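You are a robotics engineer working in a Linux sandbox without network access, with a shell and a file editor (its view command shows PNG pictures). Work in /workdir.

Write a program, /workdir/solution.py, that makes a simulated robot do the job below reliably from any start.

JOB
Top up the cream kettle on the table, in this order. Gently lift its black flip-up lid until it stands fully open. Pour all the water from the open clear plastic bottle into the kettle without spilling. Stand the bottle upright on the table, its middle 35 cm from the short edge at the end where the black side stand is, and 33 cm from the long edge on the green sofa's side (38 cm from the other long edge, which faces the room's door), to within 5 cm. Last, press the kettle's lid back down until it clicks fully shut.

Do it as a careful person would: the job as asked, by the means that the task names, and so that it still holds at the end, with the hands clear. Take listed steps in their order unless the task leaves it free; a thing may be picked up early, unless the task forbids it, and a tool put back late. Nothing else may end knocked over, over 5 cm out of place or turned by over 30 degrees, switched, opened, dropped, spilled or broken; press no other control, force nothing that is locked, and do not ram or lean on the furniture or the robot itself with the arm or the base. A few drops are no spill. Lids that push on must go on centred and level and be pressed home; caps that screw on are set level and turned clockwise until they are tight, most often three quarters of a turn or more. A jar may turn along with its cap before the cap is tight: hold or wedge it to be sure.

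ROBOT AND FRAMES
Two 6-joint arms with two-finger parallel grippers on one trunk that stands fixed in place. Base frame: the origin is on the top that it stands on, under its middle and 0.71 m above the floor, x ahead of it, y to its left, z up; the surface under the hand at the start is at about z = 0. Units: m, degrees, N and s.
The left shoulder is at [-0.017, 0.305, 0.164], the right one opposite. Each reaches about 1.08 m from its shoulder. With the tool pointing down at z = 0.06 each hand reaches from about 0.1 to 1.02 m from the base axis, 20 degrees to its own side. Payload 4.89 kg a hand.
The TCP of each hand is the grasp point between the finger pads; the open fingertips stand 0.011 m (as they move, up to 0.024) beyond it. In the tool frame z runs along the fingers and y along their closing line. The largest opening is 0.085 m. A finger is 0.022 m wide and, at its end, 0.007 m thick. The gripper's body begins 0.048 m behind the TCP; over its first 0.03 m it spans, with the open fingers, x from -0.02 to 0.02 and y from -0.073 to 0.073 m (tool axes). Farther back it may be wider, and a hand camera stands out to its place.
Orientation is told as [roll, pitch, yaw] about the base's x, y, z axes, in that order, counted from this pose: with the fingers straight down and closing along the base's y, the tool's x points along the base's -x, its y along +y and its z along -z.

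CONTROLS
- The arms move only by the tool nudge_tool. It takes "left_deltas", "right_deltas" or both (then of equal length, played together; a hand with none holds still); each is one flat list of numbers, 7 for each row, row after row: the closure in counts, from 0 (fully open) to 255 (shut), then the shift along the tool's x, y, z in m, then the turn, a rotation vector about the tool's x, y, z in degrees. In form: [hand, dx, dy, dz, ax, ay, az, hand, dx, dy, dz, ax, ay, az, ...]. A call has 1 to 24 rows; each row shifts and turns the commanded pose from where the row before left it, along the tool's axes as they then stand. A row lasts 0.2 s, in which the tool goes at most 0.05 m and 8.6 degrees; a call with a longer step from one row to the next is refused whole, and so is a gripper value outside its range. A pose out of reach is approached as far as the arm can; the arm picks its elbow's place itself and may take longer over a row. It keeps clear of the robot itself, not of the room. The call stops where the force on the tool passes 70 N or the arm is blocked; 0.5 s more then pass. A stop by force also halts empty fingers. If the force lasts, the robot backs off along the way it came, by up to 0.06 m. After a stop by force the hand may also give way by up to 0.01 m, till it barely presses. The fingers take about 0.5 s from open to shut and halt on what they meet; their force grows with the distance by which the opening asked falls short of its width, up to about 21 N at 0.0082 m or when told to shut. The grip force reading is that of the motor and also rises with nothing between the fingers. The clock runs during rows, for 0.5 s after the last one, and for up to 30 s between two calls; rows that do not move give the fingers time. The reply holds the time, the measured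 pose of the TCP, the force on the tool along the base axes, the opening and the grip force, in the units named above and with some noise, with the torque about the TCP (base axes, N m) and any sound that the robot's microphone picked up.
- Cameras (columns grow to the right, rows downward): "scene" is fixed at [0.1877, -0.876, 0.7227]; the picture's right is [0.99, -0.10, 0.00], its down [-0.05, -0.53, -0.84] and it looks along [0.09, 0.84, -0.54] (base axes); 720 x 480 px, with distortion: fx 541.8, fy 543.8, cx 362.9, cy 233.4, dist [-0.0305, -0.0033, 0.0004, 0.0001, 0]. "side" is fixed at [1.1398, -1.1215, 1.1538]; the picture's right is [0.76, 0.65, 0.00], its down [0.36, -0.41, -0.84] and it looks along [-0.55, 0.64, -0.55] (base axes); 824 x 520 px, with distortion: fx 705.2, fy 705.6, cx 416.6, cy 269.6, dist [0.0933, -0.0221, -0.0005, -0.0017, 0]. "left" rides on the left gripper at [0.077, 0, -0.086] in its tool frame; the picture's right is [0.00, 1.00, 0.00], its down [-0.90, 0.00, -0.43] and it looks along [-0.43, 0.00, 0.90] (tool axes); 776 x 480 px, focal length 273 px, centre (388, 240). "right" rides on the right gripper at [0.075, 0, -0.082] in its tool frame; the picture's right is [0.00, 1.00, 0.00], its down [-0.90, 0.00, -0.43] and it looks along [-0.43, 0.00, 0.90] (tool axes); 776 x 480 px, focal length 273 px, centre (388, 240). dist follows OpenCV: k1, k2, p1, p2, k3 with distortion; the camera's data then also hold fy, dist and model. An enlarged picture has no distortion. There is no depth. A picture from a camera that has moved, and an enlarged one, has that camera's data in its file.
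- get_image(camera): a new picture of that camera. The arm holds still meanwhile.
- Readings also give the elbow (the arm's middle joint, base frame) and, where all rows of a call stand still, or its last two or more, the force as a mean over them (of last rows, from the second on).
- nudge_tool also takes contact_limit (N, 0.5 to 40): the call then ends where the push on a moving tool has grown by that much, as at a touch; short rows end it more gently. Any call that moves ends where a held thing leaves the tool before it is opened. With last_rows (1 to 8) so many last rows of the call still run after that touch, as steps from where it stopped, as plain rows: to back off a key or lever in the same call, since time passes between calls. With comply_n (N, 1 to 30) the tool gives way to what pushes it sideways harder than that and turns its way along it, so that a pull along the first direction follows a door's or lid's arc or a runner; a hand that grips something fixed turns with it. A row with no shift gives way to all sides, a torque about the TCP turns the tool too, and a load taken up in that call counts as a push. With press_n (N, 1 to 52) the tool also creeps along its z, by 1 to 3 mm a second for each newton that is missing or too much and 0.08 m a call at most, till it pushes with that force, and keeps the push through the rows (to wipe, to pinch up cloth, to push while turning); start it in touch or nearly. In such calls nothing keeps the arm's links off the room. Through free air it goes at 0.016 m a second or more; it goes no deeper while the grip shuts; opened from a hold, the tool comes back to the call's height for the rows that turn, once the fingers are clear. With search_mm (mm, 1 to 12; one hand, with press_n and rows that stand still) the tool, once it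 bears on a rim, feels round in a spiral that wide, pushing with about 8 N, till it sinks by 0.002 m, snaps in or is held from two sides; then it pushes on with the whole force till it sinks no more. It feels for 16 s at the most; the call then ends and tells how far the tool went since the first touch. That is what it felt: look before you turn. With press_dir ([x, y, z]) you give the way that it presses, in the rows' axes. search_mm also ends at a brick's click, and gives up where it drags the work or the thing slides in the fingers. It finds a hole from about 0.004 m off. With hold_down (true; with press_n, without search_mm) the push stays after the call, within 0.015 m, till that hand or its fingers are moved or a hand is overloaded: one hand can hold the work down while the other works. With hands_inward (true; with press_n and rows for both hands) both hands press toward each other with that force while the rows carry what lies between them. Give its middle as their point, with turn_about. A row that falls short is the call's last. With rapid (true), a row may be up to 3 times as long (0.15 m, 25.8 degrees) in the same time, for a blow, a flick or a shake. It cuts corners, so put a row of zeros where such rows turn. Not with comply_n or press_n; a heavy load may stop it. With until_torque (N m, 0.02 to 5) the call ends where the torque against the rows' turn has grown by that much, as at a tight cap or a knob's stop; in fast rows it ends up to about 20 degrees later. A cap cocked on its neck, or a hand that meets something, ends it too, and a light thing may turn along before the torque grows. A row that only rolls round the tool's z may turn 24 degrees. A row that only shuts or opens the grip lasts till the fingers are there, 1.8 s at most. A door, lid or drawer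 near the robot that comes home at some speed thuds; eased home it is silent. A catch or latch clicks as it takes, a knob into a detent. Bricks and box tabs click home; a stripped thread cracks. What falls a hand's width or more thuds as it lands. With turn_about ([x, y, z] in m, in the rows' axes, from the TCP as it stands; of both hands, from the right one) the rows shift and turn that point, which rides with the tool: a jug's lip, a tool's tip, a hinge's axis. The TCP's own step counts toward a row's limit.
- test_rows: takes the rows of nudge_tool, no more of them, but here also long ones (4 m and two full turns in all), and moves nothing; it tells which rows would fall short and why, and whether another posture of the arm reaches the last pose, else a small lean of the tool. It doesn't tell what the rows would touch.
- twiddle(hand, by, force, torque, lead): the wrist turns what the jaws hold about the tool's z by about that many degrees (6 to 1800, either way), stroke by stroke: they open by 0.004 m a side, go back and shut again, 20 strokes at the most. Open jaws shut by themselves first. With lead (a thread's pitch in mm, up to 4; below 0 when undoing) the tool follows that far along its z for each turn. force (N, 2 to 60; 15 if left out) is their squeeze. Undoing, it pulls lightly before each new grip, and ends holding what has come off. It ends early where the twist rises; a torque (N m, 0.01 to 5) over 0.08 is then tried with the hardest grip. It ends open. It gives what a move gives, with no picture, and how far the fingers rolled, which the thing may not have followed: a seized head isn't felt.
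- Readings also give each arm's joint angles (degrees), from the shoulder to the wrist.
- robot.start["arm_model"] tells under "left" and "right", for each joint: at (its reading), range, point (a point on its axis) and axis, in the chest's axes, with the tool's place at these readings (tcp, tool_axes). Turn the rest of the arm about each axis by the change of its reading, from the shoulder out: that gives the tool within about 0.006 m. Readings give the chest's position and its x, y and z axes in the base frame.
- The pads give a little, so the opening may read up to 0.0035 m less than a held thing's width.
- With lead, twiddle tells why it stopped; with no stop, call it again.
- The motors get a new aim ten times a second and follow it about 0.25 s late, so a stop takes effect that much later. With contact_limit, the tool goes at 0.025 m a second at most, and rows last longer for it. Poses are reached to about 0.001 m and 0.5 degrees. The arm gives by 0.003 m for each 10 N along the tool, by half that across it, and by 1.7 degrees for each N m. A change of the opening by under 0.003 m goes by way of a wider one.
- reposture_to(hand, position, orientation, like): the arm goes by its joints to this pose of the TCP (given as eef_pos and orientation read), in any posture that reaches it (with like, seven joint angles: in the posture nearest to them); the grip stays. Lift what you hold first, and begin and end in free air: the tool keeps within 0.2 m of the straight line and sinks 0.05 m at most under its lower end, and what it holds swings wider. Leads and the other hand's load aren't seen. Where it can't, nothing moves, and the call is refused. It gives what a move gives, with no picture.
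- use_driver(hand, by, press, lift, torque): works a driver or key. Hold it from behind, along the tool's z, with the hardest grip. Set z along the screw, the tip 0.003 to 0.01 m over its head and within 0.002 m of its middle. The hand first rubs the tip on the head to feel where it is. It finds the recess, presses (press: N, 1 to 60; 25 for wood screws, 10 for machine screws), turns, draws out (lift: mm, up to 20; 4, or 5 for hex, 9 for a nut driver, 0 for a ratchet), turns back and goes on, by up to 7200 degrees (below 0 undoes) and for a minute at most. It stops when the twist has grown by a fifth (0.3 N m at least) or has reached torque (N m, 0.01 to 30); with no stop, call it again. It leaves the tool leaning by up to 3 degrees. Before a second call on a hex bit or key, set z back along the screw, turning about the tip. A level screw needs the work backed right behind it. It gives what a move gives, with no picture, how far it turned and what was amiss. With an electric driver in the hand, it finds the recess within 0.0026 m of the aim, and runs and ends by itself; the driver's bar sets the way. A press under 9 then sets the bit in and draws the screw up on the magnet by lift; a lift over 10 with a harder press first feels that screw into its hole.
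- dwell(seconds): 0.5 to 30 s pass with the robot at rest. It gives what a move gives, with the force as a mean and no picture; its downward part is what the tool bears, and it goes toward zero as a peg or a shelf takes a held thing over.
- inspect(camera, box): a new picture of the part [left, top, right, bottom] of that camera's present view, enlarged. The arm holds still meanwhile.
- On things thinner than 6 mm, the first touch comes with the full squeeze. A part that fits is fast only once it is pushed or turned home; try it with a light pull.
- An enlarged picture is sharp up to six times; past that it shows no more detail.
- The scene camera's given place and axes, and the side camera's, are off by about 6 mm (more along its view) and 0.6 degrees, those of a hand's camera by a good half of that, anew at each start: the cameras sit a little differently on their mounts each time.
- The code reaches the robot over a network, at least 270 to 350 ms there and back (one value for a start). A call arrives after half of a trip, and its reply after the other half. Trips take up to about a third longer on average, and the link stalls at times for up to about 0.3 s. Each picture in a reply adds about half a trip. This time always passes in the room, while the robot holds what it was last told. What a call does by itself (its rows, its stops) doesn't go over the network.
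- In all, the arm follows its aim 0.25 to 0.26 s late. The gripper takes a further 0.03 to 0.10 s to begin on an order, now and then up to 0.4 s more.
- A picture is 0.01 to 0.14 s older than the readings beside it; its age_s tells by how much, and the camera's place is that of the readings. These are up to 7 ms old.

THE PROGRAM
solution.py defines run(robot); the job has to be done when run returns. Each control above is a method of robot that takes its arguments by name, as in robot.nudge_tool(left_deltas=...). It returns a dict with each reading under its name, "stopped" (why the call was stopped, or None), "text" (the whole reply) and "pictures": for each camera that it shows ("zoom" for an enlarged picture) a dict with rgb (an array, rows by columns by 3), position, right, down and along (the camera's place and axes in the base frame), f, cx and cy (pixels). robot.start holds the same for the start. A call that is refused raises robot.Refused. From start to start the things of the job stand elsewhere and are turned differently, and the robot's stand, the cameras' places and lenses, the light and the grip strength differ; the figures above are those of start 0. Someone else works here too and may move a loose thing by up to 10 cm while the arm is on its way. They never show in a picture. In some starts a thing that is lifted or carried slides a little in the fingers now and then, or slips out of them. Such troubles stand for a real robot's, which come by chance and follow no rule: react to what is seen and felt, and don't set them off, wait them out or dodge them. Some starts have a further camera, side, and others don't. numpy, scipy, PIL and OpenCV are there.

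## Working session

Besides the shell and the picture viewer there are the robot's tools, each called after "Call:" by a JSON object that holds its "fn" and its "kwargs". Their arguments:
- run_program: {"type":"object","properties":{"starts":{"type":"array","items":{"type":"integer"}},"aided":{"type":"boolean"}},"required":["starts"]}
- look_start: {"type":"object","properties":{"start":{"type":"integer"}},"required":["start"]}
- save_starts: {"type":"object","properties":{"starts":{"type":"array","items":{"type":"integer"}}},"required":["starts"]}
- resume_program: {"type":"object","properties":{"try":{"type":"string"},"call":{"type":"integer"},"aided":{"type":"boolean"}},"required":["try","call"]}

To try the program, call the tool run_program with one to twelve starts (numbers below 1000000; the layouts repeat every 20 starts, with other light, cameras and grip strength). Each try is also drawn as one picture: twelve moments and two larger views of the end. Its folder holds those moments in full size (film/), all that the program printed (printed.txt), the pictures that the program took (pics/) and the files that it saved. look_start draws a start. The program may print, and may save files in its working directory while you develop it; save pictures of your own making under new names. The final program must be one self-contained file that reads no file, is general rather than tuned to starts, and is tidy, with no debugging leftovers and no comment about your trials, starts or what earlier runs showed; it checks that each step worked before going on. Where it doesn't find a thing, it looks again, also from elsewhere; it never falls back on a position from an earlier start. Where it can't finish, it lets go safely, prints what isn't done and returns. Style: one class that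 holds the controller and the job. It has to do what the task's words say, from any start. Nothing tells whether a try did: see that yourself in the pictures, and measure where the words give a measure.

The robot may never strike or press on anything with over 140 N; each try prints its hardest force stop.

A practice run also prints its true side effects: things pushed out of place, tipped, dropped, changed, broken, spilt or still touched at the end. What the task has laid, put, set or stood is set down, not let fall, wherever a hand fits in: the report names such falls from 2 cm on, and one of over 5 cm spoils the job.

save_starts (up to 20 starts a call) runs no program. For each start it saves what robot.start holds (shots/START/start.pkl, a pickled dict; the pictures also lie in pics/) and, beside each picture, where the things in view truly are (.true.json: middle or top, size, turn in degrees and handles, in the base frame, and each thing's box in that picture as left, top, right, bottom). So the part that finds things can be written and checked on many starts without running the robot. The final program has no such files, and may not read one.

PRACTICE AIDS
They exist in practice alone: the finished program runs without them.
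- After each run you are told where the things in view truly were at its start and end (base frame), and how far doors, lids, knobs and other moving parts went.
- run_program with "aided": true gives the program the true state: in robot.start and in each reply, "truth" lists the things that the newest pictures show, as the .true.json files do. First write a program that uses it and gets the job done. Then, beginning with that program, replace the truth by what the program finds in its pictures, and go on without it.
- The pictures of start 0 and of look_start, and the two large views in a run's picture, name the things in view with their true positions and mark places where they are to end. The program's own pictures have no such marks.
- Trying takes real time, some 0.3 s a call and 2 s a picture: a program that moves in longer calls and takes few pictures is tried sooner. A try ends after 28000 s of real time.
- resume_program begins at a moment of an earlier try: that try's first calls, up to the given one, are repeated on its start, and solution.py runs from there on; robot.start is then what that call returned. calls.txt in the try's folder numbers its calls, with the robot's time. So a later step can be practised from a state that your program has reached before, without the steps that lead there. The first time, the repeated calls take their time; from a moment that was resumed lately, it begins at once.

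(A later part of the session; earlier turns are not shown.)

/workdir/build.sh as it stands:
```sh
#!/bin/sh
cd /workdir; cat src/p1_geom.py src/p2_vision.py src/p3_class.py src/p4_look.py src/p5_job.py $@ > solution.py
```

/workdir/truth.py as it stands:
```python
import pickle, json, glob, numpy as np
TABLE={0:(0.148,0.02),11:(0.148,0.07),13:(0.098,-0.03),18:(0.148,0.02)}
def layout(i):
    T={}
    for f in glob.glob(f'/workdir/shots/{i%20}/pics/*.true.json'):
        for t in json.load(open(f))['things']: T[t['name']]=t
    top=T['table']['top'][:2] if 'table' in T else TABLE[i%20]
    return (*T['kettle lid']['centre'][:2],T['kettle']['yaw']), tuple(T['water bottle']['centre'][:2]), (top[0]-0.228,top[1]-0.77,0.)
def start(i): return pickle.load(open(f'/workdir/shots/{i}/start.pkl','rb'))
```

View /workdir/runs/011_start62/film.png

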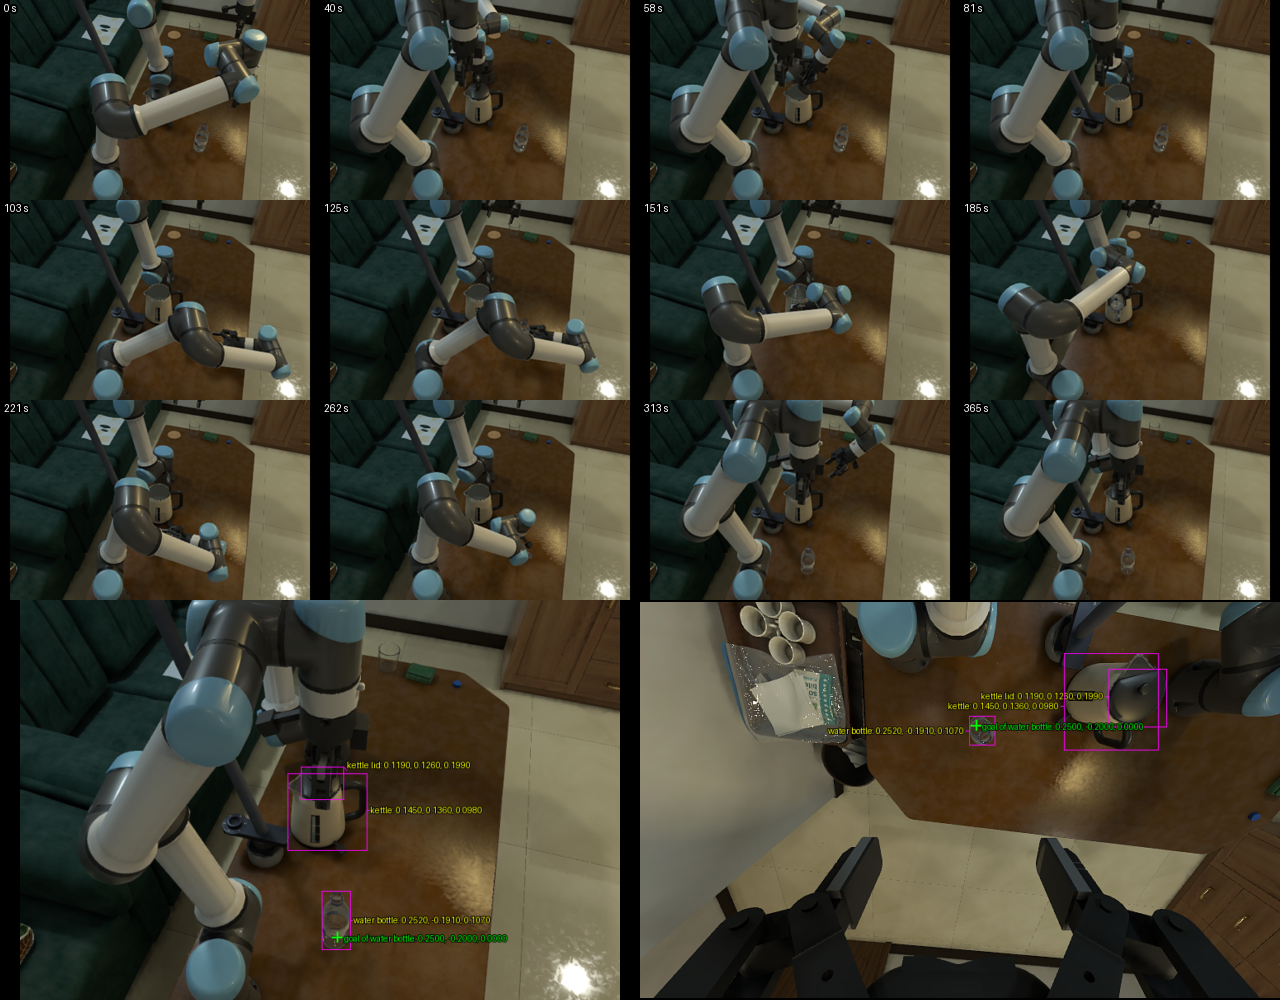

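```bash
cd /workdir && sed -n 136,256p runs/011_start62/trace.txt | cut -c1-200; cat runs/011_start62/printed.txt
```

```text
    weight 0.13
    find_route 9
  216.7 l 5  [0.2052, 0.2248, 0.6613] [0.2, -0.3, 0.3] 0.0847 
    find_route 26
PRINT FAULT slipempty 216.7
  pic 28 right see_load
    fit_load [-79.1  -0.   24.6] 13.6 0.47
  220.9 r 8  [0.2013, -0.1058, 0.1625] [-0.8, 1.4, 5.9] 0.0468 ['heard: thud']
  pic 29 right see_load
    fit_load [-106.    -0.    16.2] 11.5 0.09
  File "solution.py", line 1116, in carry
    self.lead(hand, leg, step=0.022, turn=5.)
    ~~~~~~~~~^^^^^^^^^^^^^^^^^^^^^^^^^^^^^^^^
  File "solution.py", line 1105, in lead
    require(self.see_load(hand), 'the bottle has slipped')
    ~~~~~~~^^^^^^^^^^^^^^^^^^^^^^^^^^^^^^^^^^^^^^^^^^^^^^^
  File "solution.py", line 64, in require
    raise RuntimeError(trouble)
RuntimeError: the bottle has slipped

PRINT Setback: the bottle has slipped.
STEP recover 220.9 60
  pic 30 right see_load
    fit_load [-98.7  -0.   20. ] 15.8 0.09
  224.5 r 20 stopped in row 3 (right hand): the force on the tool changed by as much as was asked; the commanded pose now lies on the row's line, as far along as t [0.2016, -0.1059, 0.163] [0.1, 0.2, 
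  226.1 r 3  [0.2026, -0.1055, 0.1619] [0.9, 0.0, -0.1] 0.0703 
  227.8 r 3  [0.2026, -0.1055, 0.1619] [0.0, 0.2, -0.6] 0.0852 
  231.2 r 12  [0.3187, -0.1203, 0.1905] [0.6, 0.7, 0.4] 0.0852 
  pic 31 right sight_kettle
    fit_kettle [ 0.1153  0.1243 21.375  81.    ] 0.37
  pic 32 right see_bottle
    fit_bottle [ 0.1107 -0.0349] 0.18
    fit_fallen [  0.2388   0.0106 239.625 ] 0.18
  pic 33 left see_bottle
    fit_bottle [-0.0059 -0.0916] 0.14
    fit_fallen [  0.3363  -0.0324 335.75  ] 0.29
STEP place_bottle 231.2 67
    choose_grasp [array([ 0.249 , -0.1919])] ('right', 12.0)
    choose_grasp [array([ 0.2666, -0.2097])] ('right', 12.0)
    choose_grasp [array([ 0.2489, -0.2169])] ('right', 12.0)
    choose_grasp [array([ 0.274 , -0.1921])] ('right', 12.0)
    choose_grasp [array([ 0.2668, -0.1743])] ('right', 12.0)
    choose_grasp [array([ 0.2313, -0.2095])] ('right', 12.0)
    choose_grasp [array([  0.3363,  -0.0324, 335.75  ]), array([ 0.249 , -0.1919])] ('right', 12.0)
    choose_grasp [array([  0.3363,  -0.0324, 335.75  ]), array([ 0.249 , -0.1919])] ('right', 12.0)
    find_route 35
  244.5 r 15  [0.3369, -0.0887, 0.2207] [0.9, -0.5, -0.8] 0.0852 
  248.3 r 15  [0.3589, -0.0438, 0.3119] [1.1, 0.2, -0.2] 0.0852 
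  pic 34 right see_bottle
    fit_bottle [ 0.3643 -0.0416] 0.09
    fit_fallen [  0.3343  -0.0259 334.625 ] 0.43
  252.5 r 11  [0.3578, -0.0364, 0.1538] [-0.3, 0.1, 0.7] 0.0852 
  pic 35 right see_bottle
    fit_bottle [ 0.3447 -0.0028] 0.1
    fit_fallen [  0.3343  -0.0257 334.625 ] 0.45
  256.4 r 9  [0.3461, -0.0312, 0.0933] [-0.4, -0.6, 0.9] 0.0852 
  pic 36 right see_bottle
    fit_bottle [ 0.3679 -0.0378] 0.09
    fit_fallen [  0.3338  -0.0254 334.625 ] 0.51
  260.2 r 8  [0.3337, -0.0261, 0.0354] [-0.1, -1.2, -0.1] 0.0852 
  261.9 r 4  [0.3346, -0.0247, 0.0345] [0.2, 0.2, 0.5] 0.0852 
    weight -0.26
  265.8 r 3  [0.3346, -0.0247, 0.0345] [1.0, 0.9, -0.2] 0.0725 
  267.4 r 3  [0.3347, -0.0248, 0.0346] [-0.8, -0.1, 3.1] 0.0592 
  269.9 r 8  [0.3343, -0.0266, 0.0704] [0.1, -0.9, -0.7] 0.0591 
  pic 37 right see_load
    fit_load [-79.2  -0.   21. ] 12.3 0.45
    find_route 48
  277.0 r 15  [0.3568, -0.0505, 0.0967] [0.5, -0.2, 0.1] 0.0591 
  280.9 r 15  [0.3388, -0.0253, 0.1712] [0.2, -0.7, 0.4] 0.0591 
    find_route 22
  pic 38 right see_load
    fit_load [-79.   -0.   21.7] 12.6 0.46
  284.6 r 8  [0.2969, -0.1041, 0.1452] [-0.4, 0.8, -0.8] 0.0591 
  pic 39 right see_load
    fit_load [-79.2  -0.   22.8] 12.9 0.46
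  288.2 r 8  [0.2549, -0.1929, 0.1178] [0.9, 0.7, -0.3] 0.0591 
  pic 40 right see_load
    fit_load [-79.2  -0.   22.6] 12.9 0.46
  291.6 r 7  [0.2529, -0.1915, 0.0957] [-0.2, -0.2, 0.3] 0.0591 
  295.6 r 17 stopped in row 15 (right hand): the force on the tool changed by as much as was asked; the commanded pose now lies on the row's line, as far along as  [0.2534, -0.1913, 0.0814] [0.3, -0.1
  297.2 r 3  [0.2534, -0.1913, 0.0814] [0.5, 0.9, 0.7] 0.0703 
  298.9 r 3  [0.2534, -0.1913, 0.0814] [-0.5, -0.1, -0.3] 0.0849 
  302.2 r 12  [0.3695, -0.1923, 0.1083] [-0.9, -0.1, -0.1] 0.0849 
  pic 41 right see_bottle
    fit_bottle [ 0.2512 -0.1904] 0.43
STEP shut_lid 302.2 77
    find_route 44
  309.2 r 22  [0.2394, -0.2529, 0.6619] [0.6, 0.4, -0.6] 0.0849 
    find_route 35
  312.9 l 14  [0.2533, 0.1776, 0.3501] [0.4, -0.7, 0.7] 0.0847 
  pic 42 left sight_kettle
    fit_kettle [ 0.1118  0.1216 23.25   81.5   ] 0.42
  317.9 l 8  [0.2111, 0.1658, 0.312] [-0.4, 0.6, 0.0] 0.0847 
  pic 43 left sight_kettle
    fit_kettle [ 0.1129  0.122  23.25   83.    ] 0.45
  321.9 l 6  [0.1905, 0.1552, 0.2868] [0.2, -0.5, 0.2] 0.0499 
  323.5 l 4  [0.1908, 0.1543, 0.2859] [-0.1, -0.6, 0.2] 0.0499 
  325.1 l 3  [0.1905, 0.1547, 0.2859] [-1.5, 4.4, 0.5] 0.0237 
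  327.8 l 9  [0.1711, 0.1463, 0.2866] [0.7, -1.1, -2.3] 0.0237 
  330.5 l 9  [0.1532, 0.1385, 0.2832] [0.8, 3.6, 0.0] 0.0237 
  333.2 l 9  [0.1355, 0.1314, 0.2751] [2.3, 1.9, 0.1] 0.0237 
  335.8 l 9  [0.1212, 0.1256, 0.2639] [5.5, 3.0, 0.3] 0.0237 
  338.4 l 9  [0.1092, 0.1201, 0.2482] [1.9, 5.7, -0.5] 0.0237 
  340.4 l 6  [0.1041, 0.1192, 0.2385] [4.1, 6.4, 1.2] 0.0237 
  342.3 l 5  [0.1026, 0.1191, 0.2348] [2.9, 3.9, 6.5] 0.0237 ['heard: click']
  344.4 l 3  [0.1026, 0.1191, 0.2348] [0.9, 0.7, 0.8] 0.0499 
  346.4 l 6  [0.0989, 0.1165, 0.2649] [-0.5, -0.5, 0.4] 0.0499 
  348.2 l 3  [0.099, 0.1164, 0.2647] [-0.3, 0.1, -0.4] 0.0 
  353.4 l 23 stopped in row 22 (left hand): the force on the tool changed by as much as was asked; the commanded pose now lies on the row's line, as far along as t [0.1008, 0.1166, 0.2502] [-1.0, -0.4
  356.1 l 9  [0.1006, 0.1167, 0.3269] [-0.5, 0.5, 0.2] 0.0 
  358.1 l 3  [0.1006, 0.1167, 0.3267] [0.2, -0.1, 0.4] 0.0851 
  pic 44 left sight_kettle
    fit_kettle [ 0.114   0.1228 22.125   0.    ] 0.43
STEP clear_hands 358.1 83
    find_route 42
  364.0 l 14  [0.06, 0.1778, 0.6619] [0.0, 0.8, -0.9] 0.0851 
  pic 45 right see_bottle
    fit_bottle [ 0.2518 -0.1886] 0.31
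    fit_fallen [ 0.0512 -0.3094 98.    ] 0.18
PRINT Done: the water is in the kettle, the bottle stands at its place and the lid is shut.
layout 2 ['b1', 'slipempty']
FAULT b1 70.0
Setback: the bottle is not where it was.
FAULT slipempty 216.7
Setback: the bottle has slipped.
Done: the water is in the kettle, the bottle stands at its place and the lid is shut.
```

```bash
cd /workdir && cp -r src src_run011 && ./build.sh && awk 'length>120{n++} END{print n, NR}' solution.py; grep -h "Setback" runs/00[89]*/printed.txt runs/010*/printed.txt | sort | uniq -c; cat fake.py; cat fake_real.py; python3 -m pyflakes solution.py 2>&1 | head; python3 -m pycodestyle --version 2>&1 | head -1
```

```text
40 1261
      1 Setback: the bottle has slipped.
      9 Setback: the kettle is not seen under the bottle.
      1 Setback: the knob is not where it was.
# kinematic stand-in for the robot with perfect perception: tests planning on random layouts
import sys,time,types,io,contextlib,numpy as np
from truth import *
exec(''.join(open(f'/workdir/src/{n}.py').read() for n in('p1_geom','p2_vision','p3_class','p4_look','p5_job')))
np.set_printoptions(precision=3,suppress=True,linewidth=200)
STARTS=[{k:v for k,v in start(i).items() if k!='pictures'} for i in range(20)]
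class Fake(KettleJob):
    def __init__(s,st,K,B,T):
        super().__init__(types.SimpleNamespace(start={**st,'pictures':{}},Refused=KeyError)); s.K,s.B,s.Tb=np.array(K),np.array(B),np.array(T); s.rows=0; s.trouble=[]; s.takes=0; s.worst=1; s.info=[]
    def nudge(s,hand,rows,**o):
        P=s.pose(hand); poses=[]; stopped=None
        for r in rows:
            D=shift(*r[:3]); D[:3,:3]=Rotation.from_rotvec(r[3:],degrees=True).as_matrix(); P=P@D; poses.append(P)
            if 'contact_limit' in o and (s.load[hand] is not None and (P@s.load[hand])[2,3]<0 or s.load[hand] is None and P[2,3]<.2505): stopped='touch'; break
        lo,hi=JOINT_LOW.copy(),JOINT_HIGH.copy(); JOINT_LOW[:]-=3; JOINT_HIGH[:]+=3
        Q=inverse(hand,np.array(poses)); JOINT_LOW[:],JOINT_HIGH[:]=lo,hi
        if np.isnan(Q).any(): s.trouble.append('IK'); raise ValueError('ik')
        s.rows+=len(rows); st=s.state=dict(s.state); st[hand+'_eef_pos']=P[:3,3]; st[hand+'_orientation']=Rotation.from_matrix((P@HAND_DOWN)[:3,:3]).as_euler('xyz',degrees=True)
        st[hand+'_joint angles']=np.insert(Q[-1],2,0); st[hand+'_force']=np.zeros(3); st['stopped']=stopped
        w=s.opening[hand]; st[hand+'_width']=.024 if 0<w<.03 else .059 if w==0 and P[2,3]<.2 or s.load[hand] is not None else w
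        if s.table is not None and s.opening[hand] in(FULL_OPENING,0.) and 'contact_limit' not in o:
            g=s.clearance(hand,Q,load=s.load[hand],touch=('lid','kettle','bottle') if s.load[hand] is None else (),opening=st[hand+'_width']).min(); s.worst=min(s.worst,g)
        return bool(stopped)
    def weight(s,h): return 1.2 if not s.full_weight else 0.1
    def survey(s):
        for h in OTHER: s.turn_wrist(h,32.,0.)
        s.table,s.kettle,s.bottle=s.Tb,s.K,s.B
    def see_kettle(s,h,reach=0): return True
    def watch_kettle(s,h): return True
    def see_bottle(s,h,reach=0): return True
    def see_load(s,h): return True
    def take_bottle(s,h,sl): s.takes+=1; s.info.append(h[0]); return super().take_bottle(h,sl)
    def viewpoints(s,*a):
        v=super().viewpoints(*a)
        if not len(v): s.info.append('noview')
        return v
def random_layout(seed):
    rng=np.random.default_rng(seed)
    while True:
        T=np.array([rng.choice([-.08,-.08,-.13]),rng.choice(np.arange(-.85,-.54,.05)),0.])
        K=np.array([*(T[:2]+[rng.uniform(.2,.55),rng.uniform(.5,1.12)]),rng.uniform(-180,180)]); B=T[:2]+[rng.uniform(.36,.68),rng.uniform(.22,.72)]
        st=STARTS[rng.integers(20)]; j=Fake(st,K,B,T); j.table,j.kettle,j.bottle=T,K,B
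        if seed>=100 and (not -.22<K[1]<.3 or min(np.linalg.norm(K[:2]-(.06,y)) for y in(-.42,.42))<.245): continue
        if np.linalg.norm(K[:2]-B)<.22 or np.linalg.norm(K[:2]-j.goals()[0])<.2 or np.linalg.norm(B-j.goals()[0])<.08: continue
        ob=j.obstacles(); ok=True
        for h in OTHER:
            c,r,p=arm_balls(h,j.joints(h),.085)
            ok&=min((cylinder_distance(c,*cy)-r).min() for n in('kettle','bottle') for cy in ob[n])>.01
        if ok and np.hypot(K[0]+.02,K[1])>.14: return st,K,B,T
if __name__=='__main__':
    for seed in eval(sys.argv[1]):
        st,K,B,T=random_layout(seed); j=Fake(st,K,B,T); t=time.time(); f=io.StringIO()
        with contextlib.redirect_stdout(f):
            try: j.run()
            except ValueError as e: print('CRASH',e)
        L=f.getvalue().splitlines()
        print(seed,K,B,T[:2],''.join(j.info),'rows',j.rows,'gap',round(j.worst*1e3),f'{time.time()-t:.0f}s',L[-1][:60] if not L[-1].startswith('Done') else 'ok',len(L)-1,sorted(set(L[:-1])) or '',flush=True)
from fake import *
for i in eval(sys.argv[1]):
    K,B,T=layout(i); K=np.array(K); K[:2]-=.003*np.array([np.cos(np.radians(K[2])),np.sin(np.radians(K[2]))])
    j=Fake(STARTS[i],K,B,T); t=time.time(); f=io.StringIO()
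    with contextlib.redirect_stdout(f):
        try: j.run()
        except ValueError as e: print('CRASH',e)
    L=f.getvalue().splitlines()
    print(i,K,''.join(j.info),'rows',j.rows,'gap',round(j.worst*1e3),f'{time.time()-t:.0f}s',L[-1][:60] if not L[-1].startswith('Done') else 'ok',len(L)-1,sorted(set(L[:-1])) or '',np.round((j.bottle-j.goals()[0])*1e3),flush=True)
python3.13: No module named pyflakes
python3.13: No module named pycodestyle
```

```bash
cd /workdir && cat vis.py logs.py truth.py; head -30 runs/010_start54/calls.txt | cut -c1-200; ls runs/010_start54/pics | head
```

```text
import numpy as np, cv2, pickle, sys, time
from logs import *
exec(open('/workdir/src/p1_geom.py').read()); exec(open('/workdir/src/p2_vision.py').read())
def tool(state,hand):
    pose = shift(*state[hand + '_eef_pos']); pose[:3, :3] = Rotation.from_euler('xyz', state[hand + '_orientation'], degrees=True).as_matrix(); return pose @ HAND_DOWN
def draw(view,parts,box=None,zoom=2,gamma=0.7,pad=25):
    O=[]
    for shape,pose in parts:
        p,n,w=outline(view,shape,pose[None]); uv=project(view,p)[0]; ok=(w[0]>0)&(p[0,:,2]>0.02)
        hid=cv2.remap(view['screen'],uv[None],None,cv2.INTER_NEAREST)[0]<=p[0,:,2]
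        O+=[(u,m,h) for u,m,h in zip(uv[ok],unit(n[0,ok,:2]),hid[ok])]
    H,W=view['rgb'].shape[:2]
    if box is None:
        U=np.array([o[0] for o in O]); U=U[(U[:,0]>0)&(U[:,0]<W)&(U[:,1]>0)&(U[:,1]<H)]
        if not len(U): U=np.array([[0,0],[W,H]])
        c=(U.min(0)+U.max(0))/2; r=(U.max(0)-U.min(0)).max()/2+pad; box=(c[0]-r,c[1]-r,c[0]+r,c[1]+r)
        zoom=zoom/(2*r) if zoom>20 else zoom
    M=np.array([[zoom,0,-zoom*box[0]],[0,zoom,-zoom*box[1]]],float)
    im=cv2.warpAffine(view['rgb'],M,(int(round(zoom*(box[2]-box[0]))),int(round(zoom*(box[3]-box[1])))),flags=cv2.INTER_CUBIC)
    im=(255*(im/255.)**gamma).astype(np.uint8)
    for u,m,h in O:
        u=(u-box[:2])*zoom
        if np.abs(u).max()>1e4: continue
        t=np.array([-m[1],m[0]])*2
        cv2.line(im,tuple(((u-t)*16).astype(int).tolist()),tuple(((u+t)*16).astype(int).tolist()),(255,0,255) if h else (0,255,0),1,cv2.LINE_AA,4)
    return im
import os
def kettle_truth(T):
    L=T['kettle lid']; yaw=T['kettle']['yaw']
    return np.array([*(np.array(L['pivot'][:2])-0.061*np.array([np.cos(np.radians(yaw)),np.sin(np.radians(yaw))])),yaw]),max(L['now'],0.)
CAL=pickle.load(open('/workdir/cal.pkl','rb')) if os.path.exists('/workdir/cal.pkl') else {}
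def views(pattern='runs/*/log.pkl',tags=None):
    for e in entries(pattern):
        key=e['run'],e['cam']
        if e['tag']=='start' and e['cam'] in OTHER and key not in CAL:
            CAL[key]=mount_error(prepared(e['pic']),tool(e['state'],e['cam'])); pickle.dump(CAL,open('/workdir/cal.pkl','wb'))
        if tags and e['tag'] not in tags: continue
        v=prepared(e['pic'])
        if e['cam'] in OTHER: v['position']=v['position']+CAL[key]@v['axes']
        for h in OTHER:
            c,r,p=arm_balls(h,np.delete(e['state'][h+'_joint angles'],2),e['state'][h+'_width'],None); hide(v,c[0],r)
        e['v']=v; yield e
RUNS=sorted(f.split('/')[-2] for f in glob.glob('/workdir/runs/*/log.pkl') if f.split('/')[-2]>='004')
from truth import layout
import pickle, glob, cv2, numpy as np
def entries(pattern='runs/*/log.pkl',tags=None):
    for f in sorted(glob.glob('/workdir/'+pattern)):
        for k,e in enumerate(pickle.load(open(f,'rb'))):
            if tags and e['tag'] not in tags: continue
            e['pic']['rgb']=cv2.imdecode(e['pic']['png'],1); e['id']=f.split('/')[-2].replace('_start','s')+f'#{k}'; e['run']=f.split('/')[-2]
            yield e
def sheet(out,ims,cols,w,names=None,gamma=0.75):
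    h=int(w*ims[0].shape[0]/ims[0].shape[1]); R=[]
    for i,im in enumerate(ims):
        k=min(w/im.shape[1],h/im.shape[0]); im=cv2.resize(im[:,:,::-1],None,fx=k,fy=k,interpolation=cv2.INTER_AREA if k<1 else cv2.INTER_CUBIC)
        im=(255*(im/255.)**gamma).astype(np.uint8); c=np.zeros((h,w,3),np.uint8); c[:im.shape[0],:im.shape[1]]=im[:h,:w]
        if names: cv2.putText(c,names[i],(4,14),0,0.45,(0,255,255),1)
        R.append(c)
    while len(R)%cols: R.append(np.zeros((h,w,3),np.uint8))
    cv2.imwrite('/workdir/v/'+out,np.vstack([np.hstack(R[i:i+cols]) for i in range(0,len(R),cols)]))
import pickle, json, glob, numpy as np
TABLE={0:(0.148,0.02),11:(0.148,0.07),13:(0.098,-0.03),18:(0.148,0.02)}
def layout(i):
    T={}
    for f in glob.glob(f'/workdir/shots/{i%20}/pics/*.true.json'):
        for t in json.load(open(f))['things']: T[t['name']]=t
    top=T['table']['top'][:2] if 'table' in T else TABLE[i%20]
    return (*T['kettle lid']['centre'][:2],T['kettle']['yaw']), tuple(T['water bottle']['centre'][:2]), (top[0]-0.228,top[1]-0.77,0.)
def start(i): return pickle.load(open(f'/workdir/shots/{i}/start.pkl','rb'))
1 0.3 s get_image
2 1.0 s get_image
3 4.2 s nudge_tool
4 6.9 s nudge_tool
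5 7.2 s get_image
6 7.8 s get_image
7 29.4 s nudge_tool
8 33.3 s nudge_tool
9 33.6 s get_image
10 38.5 s nudge_tool
11 38.9 s get_image
12 43.6 s nudge_tool
13 45.2 s nudge_tool
14 46.9 s nudge_tool
15 48.9 s nudge_tool
16 51.6 s nudge_tool
17 54.2 s nudge_tool
18 56.8 s nudge_tool
19 59.5 s nudge_tool
20 61.9 s nudge_tool
21 64.0 s nudge_tool
22 66.2 s nudge_tool
23 68.7 s nudge_tool
24 69.0 s get_image
25 81.8 s nudge_tool
26 86.6 s nudge_tool
27 86.9 s get_image
28 90.8 s nudge_tool
29 91.2 s get_image
30 94.3 s nudge_tool
000_left.json
000_left.png
000_right.json
000_right.png
000_scene.json
000_scene.png
000_side.json
000_side.png
001_left.json
001_left.png
```

```bash
cd /workdir && grep -l "knob is not where" runs/00[89]*/printed.txt runs/010*/printed.txt; f=$(grep -l "knob is not where" runs/00[89]*/printed.txt runs/010*/printed.txt | head -1); d=$(dirname $f); grep -n "fit_kettle\|PRINT\|STEP" $d/trace.txt | head -30
```

```text
runs/010_start57/printed.txt
1:STEP survey 0.0 1
11:    fit_kettle [  0.2551  -0.0287 259.5      1.5   ] 0.42
13:STEP open_lid 6.9 21
19:    fit_kettle [  0.2535  -0.0285 259.5      0.    ] 0.45
22:    fit_kettle [  0.2538  -0.0285 259.5      0.    ] 0.49
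36:    fit_kettle [  0.2538  -0.0281 259.5     82.    ] 0.42
37:STEP empty_bottle 68.7 28
63:    fit_kettle [  0.2528  -0.0297 259.875   82.    ] 0.35
68:    fit_kettle [  0.2528  -0.0297 259.875   82.    ] 0.35
73:    fit_kettle [  0.2528  -0.0297 259.875   82.    ] 0.35
78:    fit_kettle [  0.2528  -0.0299 259.875   82.    ] 0.34
83:    fit_kettle [  0.2528  -0.0299 259.875   82.    ] 0.32
92:    fit_kettle [  0.2528  -0.0299 261.      82.    ] 0.25
137:PRINT Setback: the bottle has slipped.
138:STEP recover 244.9 91
145:    fit_kettle [  0.2516  -0.0346 262.125   80.5   ] 0.25
147:    fit_kettle [  0.2531  -0.0315 260.625   81.    ] 0.37
150:STEP place_bottle 253.5 97
199:STEP shut_lid 329.7 118
203:    fit_kettle [  0.2388  -0.0325 272.25     0.5   ] 0.36
214:PRINT Setback: the knob is not where it was.
215:STEP recover 336.4 121
217:    fit_kettle [  0.2384  -0.0329 272.25     0.5   ] 0.4
222:STEP shut_lid 336.4 124
226:    fit_kettle [  0.2388  -0.0342 271.875    0.    ] 0.45
229:    fit_kettle [  0.2391  -0.0342 271.875    0.    ] 0.48
242:    fit_kettle [  0.2388  -0.034  272.25     0.    ] 0.45
243:STEP clear_hands 380.2 132
248:PRINT Done: the water is in the kettle, the bottle stands at its place and the lid is shut.
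```

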